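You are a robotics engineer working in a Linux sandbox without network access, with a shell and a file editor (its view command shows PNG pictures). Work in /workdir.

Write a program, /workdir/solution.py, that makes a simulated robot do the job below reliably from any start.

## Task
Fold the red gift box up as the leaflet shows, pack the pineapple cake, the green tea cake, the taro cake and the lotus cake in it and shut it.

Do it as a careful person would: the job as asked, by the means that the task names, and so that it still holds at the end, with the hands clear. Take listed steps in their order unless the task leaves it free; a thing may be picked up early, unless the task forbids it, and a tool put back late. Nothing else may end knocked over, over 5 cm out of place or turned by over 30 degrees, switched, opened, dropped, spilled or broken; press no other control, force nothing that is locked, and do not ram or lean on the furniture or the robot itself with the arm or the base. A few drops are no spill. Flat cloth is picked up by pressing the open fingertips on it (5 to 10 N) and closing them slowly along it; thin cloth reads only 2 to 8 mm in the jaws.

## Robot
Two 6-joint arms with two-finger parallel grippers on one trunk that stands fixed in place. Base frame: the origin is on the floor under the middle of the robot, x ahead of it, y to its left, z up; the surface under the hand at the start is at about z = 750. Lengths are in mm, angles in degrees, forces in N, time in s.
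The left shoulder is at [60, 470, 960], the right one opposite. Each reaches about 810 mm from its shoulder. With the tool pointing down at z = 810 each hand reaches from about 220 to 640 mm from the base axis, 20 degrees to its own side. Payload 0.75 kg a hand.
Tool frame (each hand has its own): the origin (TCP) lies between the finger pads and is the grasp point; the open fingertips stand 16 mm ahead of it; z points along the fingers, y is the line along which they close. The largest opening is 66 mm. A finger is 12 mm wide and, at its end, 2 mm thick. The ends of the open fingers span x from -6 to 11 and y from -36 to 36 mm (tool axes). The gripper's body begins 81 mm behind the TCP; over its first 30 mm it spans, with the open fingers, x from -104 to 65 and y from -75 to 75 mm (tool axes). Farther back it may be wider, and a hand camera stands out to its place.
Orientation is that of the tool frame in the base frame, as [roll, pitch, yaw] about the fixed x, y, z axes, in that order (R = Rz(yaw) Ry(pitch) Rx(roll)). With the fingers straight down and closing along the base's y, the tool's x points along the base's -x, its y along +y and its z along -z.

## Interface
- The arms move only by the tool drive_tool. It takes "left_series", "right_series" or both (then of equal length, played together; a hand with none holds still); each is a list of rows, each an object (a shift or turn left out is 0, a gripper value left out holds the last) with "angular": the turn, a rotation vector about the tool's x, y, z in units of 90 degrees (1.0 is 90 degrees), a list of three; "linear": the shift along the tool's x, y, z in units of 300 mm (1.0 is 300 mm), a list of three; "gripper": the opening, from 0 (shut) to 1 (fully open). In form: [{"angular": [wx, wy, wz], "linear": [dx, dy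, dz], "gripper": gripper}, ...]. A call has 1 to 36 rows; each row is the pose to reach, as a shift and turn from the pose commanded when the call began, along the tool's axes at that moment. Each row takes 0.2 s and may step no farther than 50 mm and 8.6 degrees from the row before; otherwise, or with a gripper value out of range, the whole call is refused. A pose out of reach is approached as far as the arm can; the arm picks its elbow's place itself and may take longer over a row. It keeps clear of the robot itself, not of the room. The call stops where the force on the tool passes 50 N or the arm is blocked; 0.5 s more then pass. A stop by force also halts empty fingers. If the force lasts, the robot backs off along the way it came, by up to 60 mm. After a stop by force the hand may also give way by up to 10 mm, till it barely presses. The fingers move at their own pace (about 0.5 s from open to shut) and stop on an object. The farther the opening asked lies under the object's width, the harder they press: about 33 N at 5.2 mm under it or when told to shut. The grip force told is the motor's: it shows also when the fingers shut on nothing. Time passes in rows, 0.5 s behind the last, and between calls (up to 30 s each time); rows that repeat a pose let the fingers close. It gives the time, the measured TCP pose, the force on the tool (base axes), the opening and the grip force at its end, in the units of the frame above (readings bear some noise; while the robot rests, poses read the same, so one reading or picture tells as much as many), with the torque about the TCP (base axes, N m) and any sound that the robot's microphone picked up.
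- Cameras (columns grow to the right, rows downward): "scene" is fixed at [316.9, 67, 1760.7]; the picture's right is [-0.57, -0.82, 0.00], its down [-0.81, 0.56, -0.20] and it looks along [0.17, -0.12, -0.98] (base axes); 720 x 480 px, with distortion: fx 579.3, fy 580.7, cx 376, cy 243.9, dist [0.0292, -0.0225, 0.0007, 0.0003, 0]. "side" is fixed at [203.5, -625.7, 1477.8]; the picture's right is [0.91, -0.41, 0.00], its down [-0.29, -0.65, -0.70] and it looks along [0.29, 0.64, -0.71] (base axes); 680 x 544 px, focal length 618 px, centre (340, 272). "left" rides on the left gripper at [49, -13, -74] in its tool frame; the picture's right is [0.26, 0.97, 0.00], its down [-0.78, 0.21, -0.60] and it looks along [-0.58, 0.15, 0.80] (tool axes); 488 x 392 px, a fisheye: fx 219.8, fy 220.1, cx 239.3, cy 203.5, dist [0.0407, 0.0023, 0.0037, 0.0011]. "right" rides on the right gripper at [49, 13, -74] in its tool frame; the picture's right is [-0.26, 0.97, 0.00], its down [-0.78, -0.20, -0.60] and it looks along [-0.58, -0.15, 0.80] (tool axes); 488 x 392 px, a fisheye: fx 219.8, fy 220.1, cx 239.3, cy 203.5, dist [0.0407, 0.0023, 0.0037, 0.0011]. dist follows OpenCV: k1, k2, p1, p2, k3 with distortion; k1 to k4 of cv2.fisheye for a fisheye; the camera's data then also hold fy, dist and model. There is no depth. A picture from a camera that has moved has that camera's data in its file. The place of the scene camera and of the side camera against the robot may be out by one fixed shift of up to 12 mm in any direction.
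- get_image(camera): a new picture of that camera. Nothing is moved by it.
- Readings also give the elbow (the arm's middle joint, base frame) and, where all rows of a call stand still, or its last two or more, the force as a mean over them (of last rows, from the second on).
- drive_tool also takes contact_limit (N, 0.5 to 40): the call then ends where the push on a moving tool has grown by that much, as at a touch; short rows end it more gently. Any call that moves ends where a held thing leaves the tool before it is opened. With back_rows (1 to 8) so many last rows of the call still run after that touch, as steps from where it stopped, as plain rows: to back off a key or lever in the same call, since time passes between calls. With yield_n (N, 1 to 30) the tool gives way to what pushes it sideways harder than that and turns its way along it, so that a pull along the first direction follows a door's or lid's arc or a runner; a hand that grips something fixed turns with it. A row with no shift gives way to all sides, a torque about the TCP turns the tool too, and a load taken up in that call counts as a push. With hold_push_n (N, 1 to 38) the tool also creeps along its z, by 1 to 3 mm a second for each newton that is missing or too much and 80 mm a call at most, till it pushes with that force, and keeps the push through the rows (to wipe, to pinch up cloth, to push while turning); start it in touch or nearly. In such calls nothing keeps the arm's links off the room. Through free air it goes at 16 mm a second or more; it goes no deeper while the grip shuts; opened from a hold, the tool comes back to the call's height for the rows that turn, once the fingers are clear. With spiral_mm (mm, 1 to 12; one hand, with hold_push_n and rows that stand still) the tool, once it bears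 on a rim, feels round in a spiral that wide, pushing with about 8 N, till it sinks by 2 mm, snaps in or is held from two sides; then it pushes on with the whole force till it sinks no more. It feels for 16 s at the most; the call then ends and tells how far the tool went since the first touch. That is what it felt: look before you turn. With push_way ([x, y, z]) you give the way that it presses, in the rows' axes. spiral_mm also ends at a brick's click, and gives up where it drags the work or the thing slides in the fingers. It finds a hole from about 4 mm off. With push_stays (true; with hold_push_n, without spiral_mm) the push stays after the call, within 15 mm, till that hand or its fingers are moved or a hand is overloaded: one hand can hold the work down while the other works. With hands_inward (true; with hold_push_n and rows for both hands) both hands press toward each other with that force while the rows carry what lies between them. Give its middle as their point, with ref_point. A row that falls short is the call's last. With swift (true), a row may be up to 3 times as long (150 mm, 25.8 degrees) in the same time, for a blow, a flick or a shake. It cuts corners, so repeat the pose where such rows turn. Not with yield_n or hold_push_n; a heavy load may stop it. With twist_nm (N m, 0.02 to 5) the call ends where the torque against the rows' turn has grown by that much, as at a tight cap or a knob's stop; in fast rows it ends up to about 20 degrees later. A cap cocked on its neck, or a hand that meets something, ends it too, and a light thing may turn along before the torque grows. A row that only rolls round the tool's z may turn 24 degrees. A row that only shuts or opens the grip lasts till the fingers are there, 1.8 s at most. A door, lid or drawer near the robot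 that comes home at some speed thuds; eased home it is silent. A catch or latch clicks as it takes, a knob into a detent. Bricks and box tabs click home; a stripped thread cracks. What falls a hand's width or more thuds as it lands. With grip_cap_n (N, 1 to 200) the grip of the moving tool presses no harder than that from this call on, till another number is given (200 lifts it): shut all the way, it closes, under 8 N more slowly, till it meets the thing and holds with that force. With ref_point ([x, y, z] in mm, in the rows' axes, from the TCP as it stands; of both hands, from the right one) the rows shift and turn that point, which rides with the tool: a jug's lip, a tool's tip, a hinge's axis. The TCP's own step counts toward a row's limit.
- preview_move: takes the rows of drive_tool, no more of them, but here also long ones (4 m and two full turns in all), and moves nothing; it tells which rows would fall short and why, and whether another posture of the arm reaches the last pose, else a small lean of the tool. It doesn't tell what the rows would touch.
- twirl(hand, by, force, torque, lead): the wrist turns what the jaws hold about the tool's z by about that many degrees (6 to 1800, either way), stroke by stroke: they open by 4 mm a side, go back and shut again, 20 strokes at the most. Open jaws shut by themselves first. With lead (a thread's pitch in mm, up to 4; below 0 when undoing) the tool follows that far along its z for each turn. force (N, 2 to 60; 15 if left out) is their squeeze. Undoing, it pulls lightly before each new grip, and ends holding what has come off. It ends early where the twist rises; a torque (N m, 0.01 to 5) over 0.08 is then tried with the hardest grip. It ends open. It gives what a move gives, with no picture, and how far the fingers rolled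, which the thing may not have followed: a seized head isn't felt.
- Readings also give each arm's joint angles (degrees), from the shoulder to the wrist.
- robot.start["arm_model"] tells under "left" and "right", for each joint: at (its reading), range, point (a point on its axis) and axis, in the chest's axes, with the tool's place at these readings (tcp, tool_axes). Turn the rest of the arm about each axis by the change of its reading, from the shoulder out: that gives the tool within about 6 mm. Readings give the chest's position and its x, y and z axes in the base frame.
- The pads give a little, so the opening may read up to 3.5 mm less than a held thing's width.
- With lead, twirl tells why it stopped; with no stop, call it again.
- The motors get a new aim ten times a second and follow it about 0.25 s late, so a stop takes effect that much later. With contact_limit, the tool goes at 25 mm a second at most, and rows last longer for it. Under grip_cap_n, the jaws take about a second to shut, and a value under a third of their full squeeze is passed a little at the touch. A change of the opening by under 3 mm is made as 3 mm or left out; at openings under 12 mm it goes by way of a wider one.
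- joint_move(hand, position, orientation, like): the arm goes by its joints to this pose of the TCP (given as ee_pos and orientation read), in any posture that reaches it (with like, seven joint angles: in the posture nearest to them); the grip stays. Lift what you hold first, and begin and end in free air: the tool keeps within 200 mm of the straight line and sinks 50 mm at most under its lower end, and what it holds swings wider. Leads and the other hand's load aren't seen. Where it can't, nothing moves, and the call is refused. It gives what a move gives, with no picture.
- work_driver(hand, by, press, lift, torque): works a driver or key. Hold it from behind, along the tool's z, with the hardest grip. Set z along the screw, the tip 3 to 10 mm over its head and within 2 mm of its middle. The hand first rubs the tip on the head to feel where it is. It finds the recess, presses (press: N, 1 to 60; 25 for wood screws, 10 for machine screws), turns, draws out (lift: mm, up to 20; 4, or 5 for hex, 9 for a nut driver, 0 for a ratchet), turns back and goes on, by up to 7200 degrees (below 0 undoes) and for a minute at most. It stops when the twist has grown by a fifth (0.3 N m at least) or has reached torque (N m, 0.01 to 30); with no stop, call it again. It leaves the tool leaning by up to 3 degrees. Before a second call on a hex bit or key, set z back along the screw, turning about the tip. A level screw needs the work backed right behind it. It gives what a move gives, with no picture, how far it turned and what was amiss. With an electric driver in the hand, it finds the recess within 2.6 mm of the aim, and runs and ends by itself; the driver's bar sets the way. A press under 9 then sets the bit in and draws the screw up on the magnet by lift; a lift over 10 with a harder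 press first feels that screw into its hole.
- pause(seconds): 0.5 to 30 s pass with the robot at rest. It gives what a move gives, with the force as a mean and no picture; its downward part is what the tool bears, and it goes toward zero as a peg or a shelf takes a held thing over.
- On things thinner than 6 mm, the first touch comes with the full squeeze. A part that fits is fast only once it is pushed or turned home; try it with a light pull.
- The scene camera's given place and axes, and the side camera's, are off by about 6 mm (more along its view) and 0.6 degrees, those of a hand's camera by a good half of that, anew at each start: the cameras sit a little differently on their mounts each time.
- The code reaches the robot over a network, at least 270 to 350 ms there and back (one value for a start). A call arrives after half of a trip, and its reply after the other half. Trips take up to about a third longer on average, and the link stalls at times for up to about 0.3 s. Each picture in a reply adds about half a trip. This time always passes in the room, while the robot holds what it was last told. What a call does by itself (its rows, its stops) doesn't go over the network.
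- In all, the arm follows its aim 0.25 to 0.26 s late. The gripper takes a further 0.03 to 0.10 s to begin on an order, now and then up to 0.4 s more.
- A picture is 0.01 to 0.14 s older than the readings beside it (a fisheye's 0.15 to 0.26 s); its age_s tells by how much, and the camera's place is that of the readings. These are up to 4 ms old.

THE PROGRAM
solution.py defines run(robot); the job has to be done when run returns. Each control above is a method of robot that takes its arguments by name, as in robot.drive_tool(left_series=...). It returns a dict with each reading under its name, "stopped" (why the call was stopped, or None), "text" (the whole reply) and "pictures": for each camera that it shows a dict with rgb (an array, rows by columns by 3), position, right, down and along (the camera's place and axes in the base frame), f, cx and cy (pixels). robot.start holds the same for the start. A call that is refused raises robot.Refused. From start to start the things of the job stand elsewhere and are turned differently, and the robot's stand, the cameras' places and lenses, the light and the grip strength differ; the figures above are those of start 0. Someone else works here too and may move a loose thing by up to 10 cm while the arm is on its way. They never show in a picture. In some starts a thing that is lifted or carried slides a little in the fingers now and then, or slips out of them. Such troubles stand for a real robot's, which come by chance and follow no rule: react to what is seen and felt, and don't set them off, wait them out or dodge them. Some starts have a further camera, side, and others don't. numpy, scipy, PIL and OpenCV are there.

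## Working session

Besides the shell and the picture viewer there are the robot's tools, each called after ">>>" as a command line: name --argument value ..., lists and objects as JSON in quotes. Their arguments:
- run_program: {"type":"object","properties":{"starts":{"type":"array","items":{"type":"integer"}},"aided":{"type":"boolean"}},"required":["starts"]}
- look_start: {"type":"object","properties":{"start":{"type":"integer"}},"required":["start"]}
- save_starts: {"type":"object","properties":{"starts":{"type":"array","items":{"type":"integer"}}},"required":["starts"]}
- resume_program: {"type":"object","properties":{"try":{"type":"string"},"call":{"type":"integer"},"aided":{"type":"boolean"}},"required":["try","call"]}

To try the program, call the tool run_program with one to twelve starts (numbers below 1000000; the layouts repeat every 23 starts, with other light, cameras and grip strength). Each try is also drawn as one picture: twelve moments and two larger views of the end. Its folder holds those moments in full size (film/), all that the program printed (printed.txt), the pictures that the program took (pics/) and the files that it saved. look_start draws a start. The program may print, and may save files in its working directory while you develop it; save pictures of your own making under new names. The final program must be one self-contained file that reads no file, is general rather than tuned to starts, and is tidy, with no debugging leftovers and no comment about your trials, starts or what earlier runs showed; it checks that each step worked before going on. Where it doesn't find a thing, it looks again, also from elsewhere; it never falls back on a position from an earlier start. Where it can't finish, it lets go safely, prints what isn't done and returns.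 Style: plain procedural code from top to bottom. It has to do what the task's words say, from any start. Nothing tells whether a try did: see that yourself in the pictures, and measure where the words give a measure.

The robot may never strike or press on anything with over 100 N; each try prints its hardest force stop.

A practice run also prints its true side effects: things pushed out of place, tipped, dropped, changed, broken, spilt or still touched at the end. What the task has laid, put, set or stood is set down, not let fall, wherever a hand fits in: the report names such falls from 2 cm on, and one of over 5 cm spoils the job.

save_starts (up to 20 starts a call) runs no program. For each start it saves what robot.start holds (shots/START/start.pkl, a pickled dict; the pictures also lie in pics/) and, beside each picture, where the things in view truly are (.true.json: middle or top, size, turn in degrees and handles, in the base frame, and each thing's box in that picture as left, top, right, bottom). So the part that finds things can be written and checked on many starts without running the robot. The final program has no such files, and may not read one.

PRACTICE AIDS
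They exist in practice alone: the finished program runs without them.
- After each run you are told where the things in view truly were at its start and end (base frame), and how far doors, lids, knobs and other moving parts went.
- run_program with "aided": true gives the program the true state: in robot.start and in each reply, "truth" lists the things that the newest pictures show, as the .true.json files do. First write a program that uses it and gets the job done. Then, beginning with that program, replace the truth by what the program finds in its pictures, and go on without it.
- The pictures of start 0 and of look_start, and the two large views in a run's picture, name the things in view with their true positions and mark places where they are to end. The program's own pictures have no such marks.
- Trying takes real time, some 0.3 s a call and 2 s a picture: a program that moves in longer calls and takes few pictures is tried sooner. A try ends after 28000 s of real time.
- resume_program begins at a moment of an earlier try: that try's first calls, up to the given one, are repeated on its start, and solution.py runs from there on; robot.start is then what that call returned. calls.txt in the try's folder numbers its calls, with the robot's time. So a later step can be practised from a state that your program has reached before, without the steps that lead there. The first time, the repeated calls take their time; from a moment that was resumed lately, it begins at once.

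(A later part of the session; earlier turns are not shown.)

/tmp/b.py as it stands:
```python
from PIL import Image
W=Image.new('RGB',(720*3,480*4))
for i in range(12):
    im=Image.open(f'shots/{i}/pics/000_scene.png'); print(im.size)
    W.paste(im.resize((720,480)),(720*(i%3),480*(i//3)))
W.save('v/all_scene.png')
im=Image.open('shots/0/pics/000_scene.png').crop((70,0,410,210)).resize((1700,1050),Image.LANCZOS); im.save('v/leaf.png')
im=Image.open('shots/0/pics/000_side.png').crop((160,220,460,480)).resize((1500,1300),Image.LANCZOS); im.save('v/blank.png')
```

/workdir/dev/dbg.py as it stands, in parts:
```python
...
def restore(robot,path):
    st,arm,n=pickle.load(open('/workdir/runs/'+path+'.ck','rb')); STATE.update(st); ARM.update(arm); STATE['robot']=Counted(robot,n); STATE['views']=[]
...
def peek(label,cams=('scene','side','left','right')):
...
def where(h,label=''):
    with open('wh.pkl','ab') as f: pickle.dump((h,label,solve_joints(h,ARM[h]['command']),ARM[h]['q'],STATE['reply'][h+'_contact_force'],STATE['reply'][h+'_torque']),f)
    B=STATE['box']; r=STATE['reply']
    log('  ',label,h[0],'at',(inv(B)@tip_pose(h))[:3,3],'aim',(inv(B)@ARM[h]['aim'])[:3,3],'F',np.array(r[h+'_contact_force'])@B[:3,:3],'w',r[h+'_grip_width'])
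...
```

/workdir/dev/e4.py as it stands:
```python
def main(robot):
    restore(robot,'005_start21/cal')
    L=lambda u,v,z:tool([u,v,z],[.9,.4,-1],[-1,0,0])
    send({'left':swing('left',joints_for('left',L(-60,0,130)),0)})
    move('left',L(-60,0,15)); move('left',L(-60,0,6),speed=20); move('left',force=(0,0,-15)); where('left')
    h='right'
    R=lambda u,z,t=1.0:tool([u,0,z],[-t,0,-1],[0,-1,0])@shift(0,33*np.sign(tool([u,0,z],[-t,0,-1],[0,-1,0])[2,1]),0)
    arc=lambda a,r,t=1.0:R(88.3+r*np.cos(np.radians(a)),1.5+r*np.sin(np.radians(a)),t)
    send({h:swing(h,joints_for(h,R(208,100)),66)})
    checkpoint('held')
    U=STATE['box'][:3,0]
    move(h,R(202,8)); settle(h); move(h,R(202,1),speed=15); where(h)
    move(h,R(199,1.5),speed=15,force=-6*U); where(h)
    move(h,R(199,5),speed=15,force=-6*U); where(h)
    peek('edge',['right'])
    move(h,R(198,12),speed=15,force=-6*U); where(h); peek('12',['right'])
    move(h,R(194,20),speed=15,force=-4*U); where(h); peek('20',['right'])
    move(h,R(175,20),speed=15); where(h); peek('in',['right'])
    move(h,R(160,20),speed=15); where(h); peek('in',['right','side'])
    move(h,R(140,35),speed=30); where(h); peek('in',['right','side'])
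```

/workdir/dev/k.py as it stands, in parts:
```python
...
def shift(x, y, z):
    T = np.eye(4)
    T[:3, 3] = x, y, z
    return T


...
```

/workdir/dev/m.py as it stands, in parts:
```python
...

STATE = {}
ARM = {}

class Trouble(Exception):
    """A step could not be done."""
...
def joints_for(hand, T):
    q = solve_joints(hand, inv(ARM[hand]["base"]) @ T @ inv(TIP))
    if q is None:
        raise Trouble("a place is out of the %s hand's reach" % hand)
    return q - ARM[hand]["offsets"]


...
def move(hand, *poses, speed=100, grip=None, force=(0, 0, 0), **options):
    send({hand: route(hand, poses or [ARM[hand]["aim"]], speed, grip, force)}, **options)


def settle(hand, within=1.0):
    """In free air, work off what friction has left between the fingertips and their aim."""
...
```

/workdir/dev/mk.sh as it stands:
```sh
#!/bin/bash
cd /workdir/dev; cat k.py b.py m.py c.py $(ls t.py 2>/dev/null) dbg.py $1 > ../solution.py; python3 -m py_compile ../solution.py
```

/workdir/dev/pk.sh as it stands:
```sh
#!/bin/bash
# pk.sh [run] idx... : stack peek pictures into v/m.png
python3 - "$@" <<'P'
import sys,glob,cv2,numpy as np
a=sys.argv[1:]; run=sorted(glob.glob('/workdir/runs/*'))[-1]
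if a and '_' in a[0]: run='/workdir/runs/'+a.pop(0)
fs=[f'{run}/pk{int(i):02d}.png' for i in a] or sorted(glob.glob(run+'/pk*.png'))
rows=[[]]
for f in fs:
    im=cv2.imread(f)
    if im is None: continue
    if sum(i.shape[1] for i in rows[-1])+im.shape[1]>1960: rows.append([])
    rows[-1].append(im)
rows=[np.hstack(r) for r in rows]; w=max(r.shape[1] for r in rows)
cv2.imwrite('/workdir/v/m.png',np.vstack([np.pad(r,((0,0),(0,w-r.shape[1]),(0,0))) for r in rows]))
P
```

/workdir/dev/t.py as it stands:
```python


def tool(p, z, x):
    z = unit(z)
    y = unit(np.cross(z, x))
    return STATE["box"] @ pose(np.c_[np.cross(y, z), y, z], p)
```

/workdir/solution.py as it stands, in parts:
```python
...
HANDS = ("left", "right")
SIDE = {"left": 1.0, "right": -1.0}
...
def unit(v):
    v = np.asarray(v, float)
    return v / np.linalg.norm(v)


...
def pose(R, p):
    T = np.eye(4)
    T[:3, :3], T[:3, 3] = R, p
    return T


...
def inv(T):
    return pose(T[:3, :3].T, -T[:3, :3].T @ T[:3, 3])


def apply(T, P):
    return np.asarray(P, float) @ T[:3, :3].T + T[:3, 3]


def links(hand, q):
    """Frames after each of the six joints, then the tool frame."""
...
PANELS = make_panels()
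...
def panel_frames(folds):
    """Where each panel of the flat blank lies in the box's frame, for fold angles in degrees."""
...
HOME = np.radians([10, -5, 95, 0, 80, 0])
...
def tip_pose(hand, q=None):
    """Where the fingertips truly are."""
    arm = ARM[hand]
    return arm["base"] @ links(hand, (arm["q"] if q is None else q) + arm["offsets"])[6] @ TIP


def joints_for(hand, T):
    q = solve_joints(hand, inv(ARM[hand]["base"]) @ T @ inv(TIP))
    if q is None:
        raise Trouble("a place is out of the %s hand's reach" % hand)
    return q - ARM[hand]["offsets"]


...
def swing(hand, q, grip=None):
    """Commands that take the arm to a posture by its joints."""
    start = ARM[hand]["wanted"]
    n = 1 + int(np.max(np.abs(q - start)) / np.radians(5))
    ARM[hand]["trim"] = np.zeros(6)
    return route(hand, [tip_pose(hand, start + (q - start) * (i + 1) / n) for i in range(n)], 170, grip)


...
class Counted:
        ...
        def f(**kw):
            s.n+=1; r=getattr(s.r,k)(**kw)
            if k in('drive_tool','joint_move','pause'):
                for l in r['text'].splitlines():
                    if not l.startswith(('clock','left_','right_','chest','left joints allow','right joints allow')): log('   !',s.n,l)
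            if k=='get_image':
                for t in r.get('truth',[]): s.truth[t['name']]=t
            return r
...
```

>>> resume_program --try "005_start21" --call 43 --aided true

```text
start 21: the program ran to its end; ended at 118 s after 24 calls; force stops 0; side effects: none; picture: runs/009_start21/film.png
truly, at the start (base frame, mm): red gift box middle [356.0, 37.0, 748.0], turned -89.0 degrees; pineapple cake middle [311.0, 292.0, 757.0], turned -75.0 degrees; red gift box inside top [360.0, 37.0, 749.0], turned -89.0 degrees; green tea cake middle [508.0, 267.0, 757.0], turned 103.0 degrees; taro cake middle [426.0, -216.0, 757.0], turned -149.0 degrees; lotus cake middle [440.0, -312.0, 757.0], turned -125.0 degrees; red gift box right inner wall middle [360.0, -137.0, 748.0], turned to 0.0 degrees (shut 90.0, open 0.0); red gift box right wall top middle [359.0, -108.0, 748.0], turned to 0.0 degrees (shut 90.0, open 0.0); red gift box right outer wall middle [359.0, -78.0, 748.0], turned to -0.0 degrees (shut 90.0, open 0.0); red gift box right front ear middle [280.0, -73.0, 748.0], turned to -0.0 degrees (shut 90.0, open 0.0); red gift box right back ear middle [438.0, -70.0, 748.0], turned to 0.0 degrees (shut 90.0, open 0.0); red gift box front wall middle [276.0, 35.0, 748.0], turned to 0.0 degrees (shut 90.0, open 0.0); red gift box left front ear middle [275.0, 144.0, 748.0], turned to -0.0 degrees (shut 90.0, open 0.0); red gift box left outer wall middle [354.0, 152.0, 748.0], turned to -0.0 degrees (shut 90.0, open 0.0); red gift box left wall top middle [353.0, 182.0, 748.0], turned to 0.0 degrees (shut 90.0, open 0.0); red gift box left inner wall middle [353.0, 211.0, 748.0], turned to 0.0 degrees (shut 90.0, open 0.0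)
truly, at the end (base frame, mm): red gift box middle [356.0, 42.0, 748.0], turned -90.0 degrees; pineapple cake middle [311.0, 292.0, 757.0], turned -75.0 degrees; red gift box inside top [360.0, 42.0, 749.0], turned -90.0 degrees; green tea cake middle [508.0, 267.0, 757.0], turned 103.0 degrees; taro cake middle [426.0, -216.0, 757.0], turned -149.0 degrees; lotus cake middle [440.0, -312.0, 757.0], turned -125.0 degrees; red gift box left outer wall middle [356.0, 157.0, 748.0], turned to 0.0 degrees (shut 90.0, open 0.0); red gift box right wall top middle [357.0, -103.0, 748.0], turned to -0.0 degrees (shut 90.0, open 0.0); red gift box right outer wall middle [357.0, -73.0, 748.0], turned to 0.0 degrees (shut 90.0, open 0.0); red gift box left wall top middle [355.0, 187.0, 748.0], turned to -0.0 degrees (shut 90.0, open 0.0); red gift box right inner wall middle [357.0, -132.0, 748.0], turned to -0.0 degrees (shut 90.0, open 0.0); red gift box left front ear middle [277.0, 150.0, 748.0], turned to 0.0 degrees (shut 90.0, open 0.0); red gift box left back ear middle [435.0, 151.0, 748.0], turned to 0.0 degrees (shut 90.0, open 0.0); red gift box left inner wall middle [355.0, 216.0, 748.0], turned to -0.0 degrees (shut 90.0, open 0.0); red gift box right back ear middle [436.0, -66.0, 748.0], turned to 0.0 degrees (shut 90.0, open 0.0); red gift box front wall middle [276.0, 42.0, 748.0], turned to 0.0 degrees (shut 90.0, open 0.0)
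truly, parts that move: red gift box right inner wall turns from 90 (shut) to 0 (open) degrees: 0 at the start, 0 to 0 on the way, -0 at the end; red gift box right wall top turns from 90 (shut) to 0 (open) degrees: 0 at the start, 0 to 0 on the way, -0 at the end; red gift box right outer wall turns from 90 (shut) to 0 (open) degrees: -0 at the start, -0 to -0 on the way, 0 at the end; red gift box right front ear turns from 90 (shut) to 0 (open) degrees: -0 at the start, -0 to -0 on the way, -0 at the end; red gift box right back ear turns from 90 (shut) to 0 (open) degrees: 0 at the start, 0 to 0 on the way, 0 at the end; red gift box front wall turns from 90 (shut) to 0 (open) degrees: 0 at the start, 0 to 0 on the way, 0 at the end; red gift box left front ear turns from 90 (shut) to 0 (open) degrees: -0 at the start, -0 to -0 on the way, 0 at the end; red gift box left outer wall turns from 90 (shut) to 0 (open) degrees: -0 at the start, -0 to -0 on the way, 0 at the end
```

```bash
cd /workdir; cat $(ls -d runs/* | tail -1)/log.txt; dev/pk.sh
```

```text
   ! 46 left hand out of reach, approached as far as the arm can: row 5 (row 5: joint 6 at its end (1 is at the shoulder); short by 9.0 mm and 1.0 degrees)
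    l at [-74.4  -3.2  18.2] aim [-60.   0.   6.] F [0.4 2.6 1.7] w 0.0
CHECKPOINT held call 50
    r at [178.5  -0.1  25.2] aim [178.7   0.   24.3] F [ 5.4 -5.   6.6] w 66.0
    r at [171.   -2.7  27.4] aim [175.7   0.   24.8] F [ 3.2 -3.1  3.2] w 66.0
    r at [170.5  -3.7  31.6] aim [175.7   0.   28.3] F [ 0.   0.6 -3.3] w 66.0
#0 edge:  | box ([356.0, 42.0, 748.0], -90.0, 0) []
    r at [168.7  -2.8  38.9] aim [174.7   0.   35.3] F [-1.6  2.7 -3.9] w 66.0
#1 12:  | box ([356.0, 42.0, 748.0], -90.0, 0) []
    r at [166.6  -2.6  45.5] aim [170.7   0.   43.3] F [-0.6  0.5 -4.4] w 66.0
#2 20:  | box ([356.0, 42.0, 748.0], -90.0, 0) []
    r at [152.1   1.1  43. ] aim [151.7   0.   43.3] F [ 2.  -3.9  2.7] w 66.0
#3 in:  | box ([356.0, 42.0, 748.0], -90.0, 0) []
    r at [137.8  -0.7  42.9] aim [136.7   0.   43.3] F [ 2.8 -3.5  2.2] w 66.0
#4 in:  | box ([356.0, 42.0, 748.0], -90.0, 0) []
    r at [117.7  -0.5  58.1] aim [116.7   0.   58.3] F [-0.  -0.8 -4.5] w 66.0
#5 in:  | box ([356.0, 42.0, 748.0], -90.0, 0) []
```

View /workdir/v/m.png

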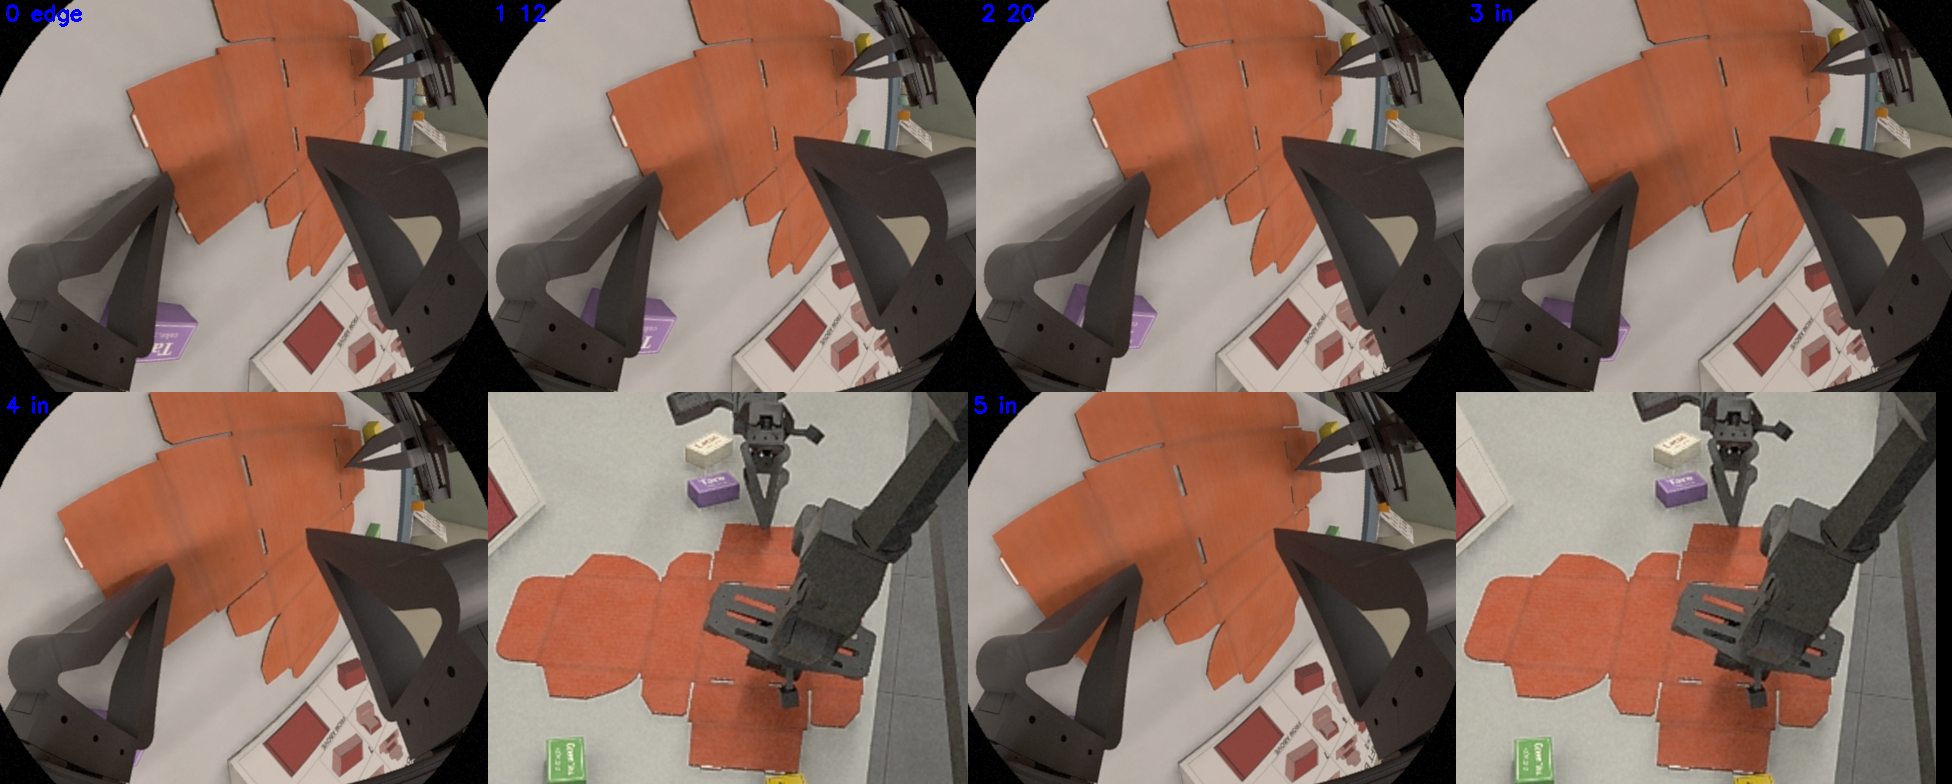

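```bash
cd /workdir
python3 - <<'E'
s=open('dev/m.py').read()
s=s.replace("""    if q is None:
        raise Trouble("a place is out of the %s hand's reach" % hand)""","""    if q is None or np.any(q < LOWEST) or np.any(q > HIGHEST):
        raise Trouble("a place is out of the %s hand's reach %s" % (hand, q is not None and np.degrees(q)))""")
s=s.replace("STATE = {}\n","""LOWEST = np.radians([-100, -95, 16, -160, 14, -165])
HIGHEST = np.radians([120, 67, 170, 160, 120, 165])

STATE = {}
""").replace("0])\n\nLOWEST","0])\nLOWEST")
open('dev/m.py','w').write(s)
E
cat > dev/mock.py <<'E'
import os,sys
os.makedirs('/tmp/mock',exist_ok=True); os.chdir('/tmp/mock')
G={}; exec(open('/workdir/solution.py').read(),G); globals().update({k:v for k,v in G.items() if k[:2]!='__'})
class Mock:
    start={}
    def drive_tool(s,**k): return {'stopped':None,'text':''}
    pause=drive_tool
def note(r):
    for h in HANDS: ARM[h]['q']=ARM[h]['wanted']; r[h+'_contact_force']=[0,0,0]; r[h+'_grip_width']=ARM[h]['grip']
    STATE['reply']=r
    return r
G['note']=note; G['log']=print; G['checkpoint']=lambda n:0; G['where']=lambda *a:0
G['peek']=lambda l,*a:print(l,*[np.degrees(ARM[h]['q']).round() for h in HANDS]) if len(sys.argv)>1 else 0
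G['main'](Mock()); print('mock ok')
E
sed -i 's/\[.9,.4,-1\]/[0,0,-1]/; s/L(-60,0,6)/L(-60,0,3.5)/' dev/e4.py; dev/mk.sh e4.py; python3 dev/mock.py v
```

```text
edge [ 51.  41.  86.   1.  56. -38.] [ 32.  31. 120.  84.  37. -44.]
12 [ 51.  41.  86.   1.  56. -38.] [ 32.  29. 120.  83.  37. -42.]
20 [ 51.  41.  86.   1.  56. -38.] [ 32.  28. 120.  82.  37. -39.]
in [ 51.  41.  86.   1.  56. -38.] [ 35.  29. 117.  82.  35. -37.]
in [ 51.  41.  86.   1.  56. -38.] [ 37.  30. 115.  82.  34. -35.]
in [ 51.  41.  86.   1.  56. -38.] [ 39.  29. 113.  78.  33. -28.]
mock ok
```

>>> resume_program --try "005_start21" --call 43 --aided true

```text
start 21: the program ran to its end; ended at 119 s after 25 calls; force stops 0; side effects: gift box is still touched; picture: runs/010_start21/film.png
truly, at the start (base frame, mm): red gift box middle [356.0, 37.0, 748.0], turned -89.0 degrees; pineapple cake middle [311.0, 292.0, 757.0], turned -75.0 degrees; red gift box inside top [360.0, 37.0, 749.0], turned -89.0 degrees; green tea cake middle [508.0, 267.0, 757.0], turned 103.0 degrees; taro cake middle [426.0, -216.0, 757.0], turned -149.0 degrees; lotus cake middle [440.0, -312.0, 757.0], turned -125.0 degrees; red gift box right inner wall middle [360.0, -137.0, 748.0], turned to 0.0 degrees (shut 90.0, open 0.0); red gift box right wall top middle [359.0, -108.0, 748.0], turned to 0.0 degrees (shut 90.0, open 0.0); red gift box right outer wall middle [359.0, -78.0, 748.0], turned to -0.0 degrees (shut 90.0, open 0.0); red gift box right front ear middle [280.0, -73.0, 748.0], turned to -0.0 degrees (shut 90.0, open 0.0); red gift box right back ear middle [438.0, -70.0, 748.0], turned to 0.0 degrees (shut 90.0, open 0.0); red gift box front wall middle [276.0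, 35.0, 748.0], turned to 0.0 degrees (shut 90.0, open 0.0); red gift box left front ear middle [275.0, 144.0, 748.0], turned to -0.0 degrees (shut 90.0, open 0.0); red gift box left outer wall middle [354.0, 152.0, 748.0], turned to -0.0 degrees (shut 90.0, open 0.0); red gift box left wall top middle [353.0, 182.0, 748.0], turned to 0.0 degrees (shut 90.0, open 0.0); red gift box left inner wall middle [353.0, 211.0, 748.0], turned to 0.0 degrees (shut 90.0, open 0.0)
truly, at the end (base frame, mm): red gift box middle [357.0, 37.0, 748.0], turned -89.0 degrees; pineapple cake middle [311.0, 292.0, 757.0], turned -75.0 degrees; red gift box inside top [361.0, 37.0, 749.0], turned -89.0 degrees; green tea cake middle [508.0, 267.0, 757.0], turned 103.0 degrees; taro cake middle [426.0, -216.0, 757.0], turned -149.0 degrees; lotus cake middle [440.0, -312.0, 757.0], turned -125.0 degrees; red gift box left outer wall middle [354.0, 152.0, 748.0], turned to 0.0 degrees (shut 90.0, open 0.0); red gift box right outer wall middle [359.0, -78.0, 748.0], turned to 0.5 degrees (shut 90.0, open 0.0); red gift box right wall top middle [360.0, -108.0, 748.0], turned to 1.1 degrees (shut 90.0, open 0.0); red gift box right inner wall middle [361.0, -137.0, 750.0], turned to 1.2 degrees (shut 90.0, open 0.0); red gift box left wall top middle [353.0, 182.0, 748.0], turned to -0.0 degrees (shut 90.0, open 0.0); red gift box left front ear middle [275.0, 144.0, 748.0], turned to 0.0 degrees (shut 90.0, open 0.0); red gift box left back ear middle [433.0, 147.0, 748.0], turned to 0.0 degrees (shut 90.0, open 0.0); red gift box front wall middle [276.0, 35.0, 748.0], turned to 0.0 degrees (shut 90.0, open 0.0); red gift box back wall middle [437.0, 39.0, 748.0], turned to 0.0 degrees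 (shut 90.0, open 0.0); red gift box right back ear middle [438.0, -70.0, 748.0], turned to 0.0 degrees (shut 90.0, open 0.0)
truly, parts that move: red gift box right inner wall turns from 90 (shut) to 0 (open) degrees: 0 at the start, 0 to 1.2 on the way, 1.2 at the end; red gift box right wall top turns from 90 (shut) to 0 (open) degrees: 0 at the start, 0 to 1.1 on the way, 1.1 at the end; red gift box right outer wall turns from 90 (shut) to 0 (open) degrees: -0 at the start, -0 to 1.2 on the way, 0.5 at the end; red gift box right front ear turns from 90 (shut) to 0 (open) degrees: -0 at the start, -0 to -0 on the way, 0 at the end; red gift box right back ear turns from 90 (shut) to 0 (open) degrees: 0 at the start, 0 to 0 on the way, 0 at the end; red gift box front wall turns from 90 (shut) to 0 (open) degrees: 0 at the start, 0 to 0 on the way, 0 at the end; red gift box left front ear turns from 90 (shut) to 0 (open) degrees: -0 at the start, -0 to -0 on the way, 0 at the end; red gift box left outer wall turns from 90 (shut) to 0 (open) degrees: -0 at the start, -0 to -0 on the way, 0 at the end
```

```bash
cd /workdir; cat $(ls -d runs/* | tail -1)/log.txt; dev/pk.sh
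```

```text
    l at [-59.6  -2.4   3.5] aim [-60.    0.    3.5] F [-0.  -0.8 17.8] w 0.0
CHECKPOINT held call 50
    r at [178.1  -0.3  24.9] aim [178.7   0.   24.3] F [ 4.5 -5.   5.3] w 65.8
    r at [176.    1.1  25.2] aim [175.7   0.   24.8] F [ 6.4 -4.7  1.9] w 66.0
    r at [176.1   0.8  28.2] aim [175.7   0.   28.3] F [ 3.   0.7 -4. ] w 66.0
#0 edge: outer+=1 | box ([356.0, 37.0, 748.0], -89.0, 0) []
    r at [168.8  -4.2  37.3] aim [174.7   0.   35.3] F [-0.6  2.1 -4.3] w 66.0
#1 12: inner+=1 top+=1 | box ([357.0, 37.0, 748.0], -89.0, 0) []
    r at [166.6  -2.4  44.9] aim [170.7   0.   43.3] F [ 0.3 -0.4 -4. ] w 66.0
#2 20: inner+=1 top+=1 | box ([357.0, 37.0, 748.0], -89.0, 0) []
    r at [152.2   0.1  43.4] aim [151.7   0.   43.3] F [ 2.  -3.7  2.6] w 66.0
#3 in: inner+=1 top+=1 | box ([357.0, 37.0, 748.0], -89.0, 0) []
    r at [137.1  -0.1  42.3] aim [136.7   0.   43.3] F [ 3.4 -4.4  2.8] w 66.0
#4 in: inner+=1 top+=1 | box ([357.0, 37.0, 748.0], -89.0, 0) []
    r at [117.3  -0.3  57.5] aim [116.7   0.   58.3] F [-0.8  0.  -2.6] w 66.0
#5 in: inner+=1 top+=1 | box ([357.0, 37.0, 748.0], -89.0, 0) []
```

```bash
cd /workdir; tail -1 runs/010_start21/calls.txt; cat > dev/e4.py <<'E'
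def main(robot):
    restore(robot,'010_start21/held')
    h='right'
    R=lambda u,z,t=1.0:tool([u,0,z],[-t,0,-1],[0,-1,0])@shift(0,33*np.sign(tool([u,0,z],[-t,0,-1],[0,-1,0])[2,1]),0)
    arc=lambda a,r,t=1.0:R(88.3+r*np.cos(np.radians(a)),1.5+r*np.sin(np.radians(a)),t)
    U=STATE['box'][:3,0]
    move(h,R(202,8)); settle(h); move(h,R(202,1),speed=15)
    move(h,R(199,1.5),speed=15,force=-3*U); where(h)
    for z in (4,6,8,11):
        move(h,R(199,z),speed=15,force=-2*U); where(h); peek('z%d'%z,['right'])
    move(h,R(205,11)); move(h,R(204,2.5),speed=15); where(h); peek('down',['right'])
    move(h,R(196,2.5),R(180,5),speed=15); where(h); peek('in',['right'])
    for a in (30,60,90,120):
        move(h,*[arc(b,85) for b in range(10,a+1,10)],speed=60); where(h); peek('to%d'%a,['right','scene'])
        move(h,*[arc(b,85) for b in range(a,0,-10)],arc(3,88),speed=60); peek('back',['right','side'])
    STATE['robot'].pause(seconds=30); peek('wait',['right','side'])
E
dev/mk.sh e4.py; python3 dev/mock.py
```

```text
68 118.4 s get_image
mock ok
```

>>> resume_program --try "010_start21" --call 50 --aided true

```text
start 21: the program ran to its end; ended at 181 s after 43 calls; force stops 0; side effects: gift box is still touched; picture: runs/011_start21/film.png
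truly, at the start (base frame, mm): red gift box middle [356.0, 37.0, 748.0], turned -89.0 degrees; pineapple cake middle [311.0, 292.0, 757.0], turned -75.0 degrees; red gift box inside top [360.0, 37.0, 749.0], turned -89.0 degrees; green tea cake middle [508.0, 267.0, 757.0], turned 103.0 degrees; taro cake middle [426.0, -216.0, 757.0], turned -149.0 degrees; lotus cake middle [440.0, -312.0, 757.0], turned -125.0 degrees; red gift box right inner wall middle [360.0, -137.0, 748.0], turned to 0.0 degrees (shut 90.0, open 0.0); red gift box right wall top middle [359.0, -108.0, 748.0], turned to 0.0 degrees (shut 90.0, open 0.0); red gift box right outer wall middle [359.0, -78.0, 748.0], turned to -0.0 degrees (shut 90.0, open 0.0); red gift box right front ear middle [280.0, -73.0, 748.0], turned to -0.0 degrees (shut 90.0, open 0.0); red gift box right back ear middle [438.0, -70.0, 748.0], turned to 0.0 degrees (shut 90.0, open 0.0); red gift box front wall middle [276.0, 35.0, 748.0], turned to 0.0 degrees (shut 90.0, open 0.0); red gift box left front ear middle [275.0, 144.0, 748.0], turned to -0.0 degrees (shut 90.0, open 0.0); red gift box left outer wall middle [354.0, 152.0, 748.0], turned to -0.0 degrees (shut 90.0, open 0.0); red gift box left wall top middle [353.0, 182.0, 748.0], turned to 0.0 degrees (shut 90.0, open 0.0); red gift box left inner wall middle [353.0, 211.0, 748.0], turned to 0.0 degrees (shut 90.0, open 0.0)
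truly, at the end (base frame, mm): red gift box middle [378.0, 53.0, 748.0], turned -81.0 degrees; pineapple cake middle [311.0, 292.0, 757.0], turned -75.0 degrees; red gift box inside top [382.0, 53.0, 749.0], turned -81.0 degrees; green tea cake middle [508.0, 267.0, 757.0], turned 103.0 degrees; taro cake middle [426.0, -216.0, 757.0], turned -149.0 degrees; lotus cake middle [440.0, -312.0, 757.0], turned -125.0 degrees; red gift box right inner wall middle [405.0, -120.0, 748.0], turned to -0.1 degrees (shut 90.0, open 0.0); red gift box left outer wall middle [360.0, 166.0, 748.0], turned to 0.0 degrees (shut 90.0, open 0.0); red gift box right wall top middle [400.0, -91.0, 748.0], turned to -0.1 degrees (shut 90.0, open 0.0); red gift box right outer wall middle [395.0, -61.0, 748.0], turned to 0.2 degrees (shut 90.0, open 0.0); red gift box right front ear middle [316.0, -67.0, 748.0], turned to 0.0 degrees (shut 90.0, open 0.0); red gift box left wall top middle [356.0, 196.0, 748.0], turned to -0.0 degrees (shut 90.0, open 0.0); red gift box left front ear middle [283.0, 148.0, 748.0], turned to 0.0 degrees (shut 90.0, open 0.0); red gift box front wall middle [299.0, 40.0, 748.0], turned to 0.1 degrees (shut 90.0, open 0.0); red gift box left back ear middle [439.0, 172.0, 748.0], turned to 0.0 degrees (shut 90.0, open 0.0); red gift box back wall middle [458.0, 65.0, 748.0], turned to 0.0 degrees (shut 90.0, open 0.0)
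truly, parts that move: red gift box right inner wall turns from 90 (shut) to 0 (open) degrees: 0 at the start, -0.1 to 0.2 on the way, -0.1 at the end; red gift box right wall top turns from 90 (shut) to 0 (open) degrees: 0 at the start, -0.1 to 0 on the way, -0.1 at the end; red gift box right outer wall turns from 90 (shut) to 0 (open) degrees: -0 at the start, -0 to 0.4 on the way, 0.2 at the end; red gift box right front ear turns from 90 (shut) to 0 (open) degrees: -0 at the start, -0 to -0 on the way, 0 at the end; red gift box right back ear turns from 90 (shut) to 0 (open) degrees: 0 at the start, 0 to 0 on the way, 0 at the end; red gift box front wall turns from 90 (shut) to 0 (open) degrees: 0 at the start, 0 to 0.1 on the way, 0.1 at the end; red gift box left front ear turns from 90 (shut) to 0 (open) degrees: -0 at the start, -0 to -0 on the way, 0 at the end; red gift box left outer wall turns from 90 (shut) to 0 (open) degrees: -0 at the start, -0 to 0.1 on the way, 0 at the end
```

```bash
cd /workdir; cat $(ls -d runs/* | tail -1)/log.txt; dev/pk.sh 1 2 3 5 8 10 12 13
```

```text
    r at [176.2   0.3  25.4] aim [175.7   0.   24.8] F [ 3.5 -3.2  3.2] w 66.0
    r at [175.6   0.2  28. ] aim [175.7   0.   27.3] F [ 0.3  0.8 -3.7] w 66.0
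#0 z4:  | box ([356.0, 37.0, 748.0], -89.0, 0) []
    r at [173.5  -0.4  30.7] aim [175.7   0.   29.3] F [-1.2  2.4 -3.9] w 66.0
#1 z6:  | box ([356.0, 37.0, 748.0], -89.0, 0) []
    r at [172.4  -1.2  32.4] aim [175.7   0.   31.3] F [-2.7  4.  -4.7] w 66.0
#2 z8:  | box ([356.0, 37.0, 748.0], -89.0, 0) []
    r at [173.4  -3.2  35. ] aim [175.7   0.   34.3] F [-2.6  2.5 -5.2] w 66.0
#3 z11:  | box ([356.0, 37.0, 748.0], -89.0, 0) []
    r at [181.3  -1.   26. ] aim [180.7   0.   25.8] F [ 2.5 -3.   2.9] w 66.0
#4 down:  | box ([356.0, 37.0, 748.0], -89.0, 0) []
    r at [173.5  10.   24.9] aim [156.7   0.   28.3] F [14.  -5.8  5.5] w 66.0
#5 in:  | box ([359.0, 39.0, 748.0], -87.0, 0) []
    r at [138.5  -0.2  65.2] aim [138.6   0.   67.3] F [-0.  -0.4 -3.5] w 66.0
#6 to30:  | box ([361.0, 41.0, 748.0], -86.0, 0) []
#7 back:  | box ([361.0, 41.0, 748.0], -86.0, 0) []
    r at [107.6  -0.7  98.2] aim [107.5   0.   98.4] F [ 1.  -0.1 -3.9] w 66.0
#8 to60:  | box ([361.0, 41.0, 748.0], -86.0, 0) []
#9 back:  | box ([361.0, 41.0, 748.0], -86.0, 0) []
    r at [ 74.7   8.  107.2] aim [ 65.    0.  109.8] F [16.  -7.8  6. ] w 65.0
#10 to90:  | box ([363.0, 42.0, 748.0], -86.0, 0) []
#11 back:  | box ([363.0, 42.0, 748.0], -86.0, 0) []
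    r at [ 54.6  39.6 100.7] aim [22.5  0.  98.4] F [30.4 -8.1 12.1] w 64.3
#12 to120:  | box ([385.0, 61.0, 748.0], -80.0, 0) []
#13 back:  | box ([378.0, 53.0, 748.0], -81.0, 0) []
#14 wait:  | box ([378.0, 53.0, 748.0], -81.0, 0) []
```

```bash
cd /workdir; cat > dev/geo.py <<'E'
from scipy.spatial import ConvexHull
import itertools, functools
def _box(x,y,z): return np.array(list(itertools.product(x,y,z)),float)
def _solid(V):
    H=ConvexHull(V); pts=[]
    for s in H.simplices:
        for a,b in ((0,1),(1,2),(0,2)):
            pts+=list(np.linspace(V[s[a]],V[s[b]],2+int(np.linalg.norm(V[s[a]]-V[s[b]])/7)))
    return V,np.unique(H.equations.round(4),axis=0),np.unique(np.round(pts),axis=0),H
@functools.lru_cache(None)
def hand_parts(h,g):
    P={'bar':_box((-30,22),(-75,75),(-132,-97)),'d405':_box((-107,-62),(-22,22),(-152,-108)),'stem':_box((-62,-20),(-12,12),(-140,-110)),
       'fish':_box((38,63),(-14*SIDE[h]-12,-14*SIDE[h]+12),(-112,-85)),'motor':_box((-24,24),(-30,30),(-232,-130))}
    for s in (1,-1):
        P['fing%+d'%s]=np.vstack([_box(x,(s*g/2,s*(g/2+t)),(z,)) for x,t,z in (((-5.5,5.5),2,0),((-28,25),19,-58),((-25,22),24,-97))])
    return {k:_solid(v) for k,v in P.items()}
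FOREARM=_solid(_box((-22,22),(-30,30),(0,305)))
def arm_solids(h,q,g):
    T=tip_pose(h,q); out=[(k,T,s) for k,s in hand_parts(h,round(g)).items()]
    out.append(('fore',ARM[h]['base']@links(h,q+ARM[h]['offsets'])[3],FOREARM)); return out
PSOL={n:_solid(np.array([[u,v,z] for u,v in p[4] for z in (0,3)],float)) for n,p in PANELS.items()}
def box_solids(folds): return [(n,STATE['box']@F,PSOL[n]) for n,F in panel_frames(folds).items()]
PLAT=[('plat',np.eye(4),_solid(_box((100,200),(-550,550),(800,835))))]
def gap1(a,b):
    T=inv(b[1])@a[1]
    ca,cb=a[2][0].mean(0),b[2][0].mean(0)
    d=np.linalg.norm(apply(T,ca)-cb)-np.linalg.norm(a[2][0]-ca,axis=1).max()-np.linalg.norm(b[2][0]-cb,axis=1).max()
    if d>30: return d
    return min((apply(T,a[2][2])@b[2][1][:,:3].T+b[2][1][:,3]).max(1).min(),(apply(inv(T),b[2][2])@a[2][1][:,:3].T+a[2][1][:,3]).max(1).min())
def gap(A,B): return min((round(gap1(a,b)),a[0],b[0]) for a in A for b in B)
def draw(solids,eye,size=480,span=560):
    B=STATE['box']; z=-unit(eye); x=unit(np.cross(z,[0,0,1]) if abs(z[2])<.99 else [1,0,0]); V=inv(B@pose(np.c_[x,np.cross(z,x),z],[0,20,80]))
    im=np.full((size,size,3),235,np.uint8); zb=np.full((size,size),1e9); Y,X=np.mgrid[:size,:size]
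    for n,T,s in solids:
        P=apply(V@T,s[0])*size/span+[size/2,size/2,0]; col=np.array((60,60,230) if n in PANELS else (230,160,60) if n=='d405' else (60,200,60) if n=='fish' else (150,150,150))
        for tri in s[3].simplices:
            t=P[tri]; nn=np.cross(t[1]-t[0],t[2]-t[0])
            if abs(nn[2])<1e-3: continue
            m=np.zeros((size,size),np.uint8); cv2.fillConvexPoly(m,np.round(t[:,:2]).astype(np.int32),1)
            i=np.nonzero(m); d=np.clip(t[0,2]-(nn[0]*(i[1]-t[0,0])+nn[1]*(i[0]-t[0,1]))/nn[2],t[:,2].min(),t[:,2].max()); k=d<zb[i]
            zb[i[0][k],i[1][k]]=d[k]; im[i[0][k],i[1][k]]=col*(.45+.55*abs(unit(nn)@unit([.4,.6,1])))
    im[np.abs(cv2.Laplacian(np.minimum(zb,1e3),-1))>8]=0
    return im
E
cat > dev/mock.py <<'E'
import os,sys
os.makedirs('/tmp/mock',exist_ok=True); os.chdir('/tmp/mock')
exec(open('/workdir/solution.py').read()); exec(open('/workdir/dev/geo.py').read())
MOCK=True
class Mock:
    start={}
    def drive_tool(s,**k): return {'stopped':None,'text':''}
    pause=drive_tool
def note(r):
    for h in HANDS: ARM[h]['q']=ARM[h]['wanted']; r[h+'_contact_force']=[0,0,0]; r[h+'_grip_width']=max(2,ARM[h]['grip'])
    STATE['reply']=r
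    return r
_send=send; _cf=command_for; _Q={}; _ims=[]
def command_for(h,T,f):
    C=_cf(h,T,f); _Q[C.tobytes()]=ARM[h]['wanted']; return C
def send(commands,**o):
    n=max(map(len,commands.values())); worst={}
    for i in sorted(set(range(0,n,2))|{n-1}):
        S={}
        for h in HANDS:
            if h in commands: C,g=commands[h][min(i,len(commands[h])-1)]; S[h]=arm_solids(h,_Q[C.tobytes()],g)
            else: S[h]=arm_solids(h,ARM[h]['wanted'],ARM[h]['grip'])
        res={'hands':(gap(S['left'],S['right']),10)}
        for h in commands:
            res['plat '+h]=(gap(S[h],PLAT),25)
            body=[s for s in S[h] if not s[0].startswith('fing')]
            res['table '+h]=(min((round(apply(T,s[0])[:,2].min()-STATE['box'][2,3]),k) for k,T,s in body),26)
            res['box '+h]=(gap(body,box_solids(STATE['folds'])),5)
        for k,(g,lim) in res.items():
            if g[0]<lim and g<worst.get(k,(1e9,)): worst[k]=g+(f'{i+1}/{n}',)
    if worst: print('  WARN',[f'{f.name}:{f.lineno}' for f in traceback.extract_stack()[1:-1] if f.name not in('move',)],worst)
    _send(commands,**o)
log=print; checkpoint=lambda n:0; where=lambda *a:0
def peek(l,*a):
    if 'v' in sys.argv: print(l,*[np.degrees(ARM[h]['q']).round() for h in HANDS])
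    if l in sys.argv:
        S=sum((arm_solids(h,ARM[h]['wanted'],ARM[h]['grip']) for h in HANDS),[])+box_solids(STATE['folds'])
        _ims.append(np.hstack([draw(S,e) for e in ([0,0,1],[0,-1,.25],[1,.1,.3])]))
try: main(Mock()); print('mock ok')
except Exception: print(traceback.format_exc()[-900:])
if _ims: cv2.imwrite('/workdir/v/mock.png',np.vstack(_ims))
E
cat > dev/e5.py <<'E'
def main(robot):
    restore(robot,'005_start21/cal')
    for h,o,s,trials in (('right','left',1,[(199.3,0,.25,10,30),(135,75,.25,10,30),(120.5,172,.25,6,30),(135,-75,.6,10,30)]),
                       ('left','right',-1,[(199.3,0,.6,10,60),(135,75,.1,10,30),(120.5,172,.25,14,60),(135,-75,.25,6,60)])):
        L=lambda u,v,z:tool([u*s,v,z],[0.2*s,0,-1],[-s,-1,0])
        send({o:swing(o,joints_for(o,L(-100,50,130)),66)})
        U=STATE['box'][:3,0]*s
        for e,v,t,F,sp in trials:
            hv=np.clip(v,-50,150); hu=-70
            move(o,L(hu,hv,30)); move(o,L(hu,hv,8.5),speed=20); move(o,force=(0,0,-18))
            R=lambda u,z:tool([u*s,v,z],[-t*s,0,-1],[0,-1,0])@shift(0,33*np.sign(tool([u,0,z],[-t*s,0,-1],[0,-1,0])[2,1]),0)
            send({h:swing(h,joints_for(h,R(e+3,60)),66)})
            move(h,R(e+2.5,8)); settle(h); move(h,R(e+2.5,0),speed=15); where(h)
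            move(h,R(e,.5),speed=15,force=-F*U); where(h)
            move(h,R(e,5),R(e-1,10),R(e-2,15),speed=sp,force=-F*U); where(h); peek('up',[h])
            move(h,R(e+5,15)); peek('off',[h])
            move(h,R(e+15,60)); move(o); move(o,L(hu,hv,30))
        move(o,L(hu,hv,100))
        for x in HANDS: send({x:swing(x,HOME)})
E
dev/mk.sh e5.py; python3 dev/mock.py
```

```text
Traceback (most recent call last):
  File "/workdir/dev/mock.py", line 39, in <module>
    try: main(Mock()); print('mock ok')
         ~~~~^^^^^^^^
  File "<string>", line 607, in main
  File "<string>", line 370, in move
  File "<string>", line 365, in route
  File "/workdir/dev/mock.py", line 15, in command_for
    C=_cf(h,T,f); _Q[C.tobytes()]=ARM[h]['wanted']; return C
  File "<string>", line 307, in command_for
  File "<string>", line 282, in joints_for
Trouble: a place is out of the right hand's reach [37.6 67.5 31.  11.7 73.5 34.5]
```

```bash
cd /workdir && ls dev runs && wc -l dev/*.py
```

```text
dev:
an1.py
an2.py
an3.py
b.py
c.py
common.py
dbg.py
e1.py
e2.py
e3.py
e4.py
e5.py
geo.py
k.py
m.py
mk.sh
mock.py
mont.py
pk.sh
ref.npy
t.py

runs:
003_start21
004_start10
004_start21
005_start21
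006_start21
007_start21
008_start21
009_start21
010_start21
011_start21
   37 dev/an1.py
   36 dev/an2.py
   24 dev/an3.py
  122 dev/b.py
  136 dev/c.py
   22 dev/common.py
   48 dev/dbg.py
   36 dev/e1.py
   19 dev/e2.py
   23 dev/e3.py
   16 dev/e4.py
   19 dev/e5.py
   43 dev/geo.py
  113 dev/k.py
  169 dev/m.py
   41 dev/mock.py
   14 dev/mont.py
    6 dev/t.py
  924 total
```

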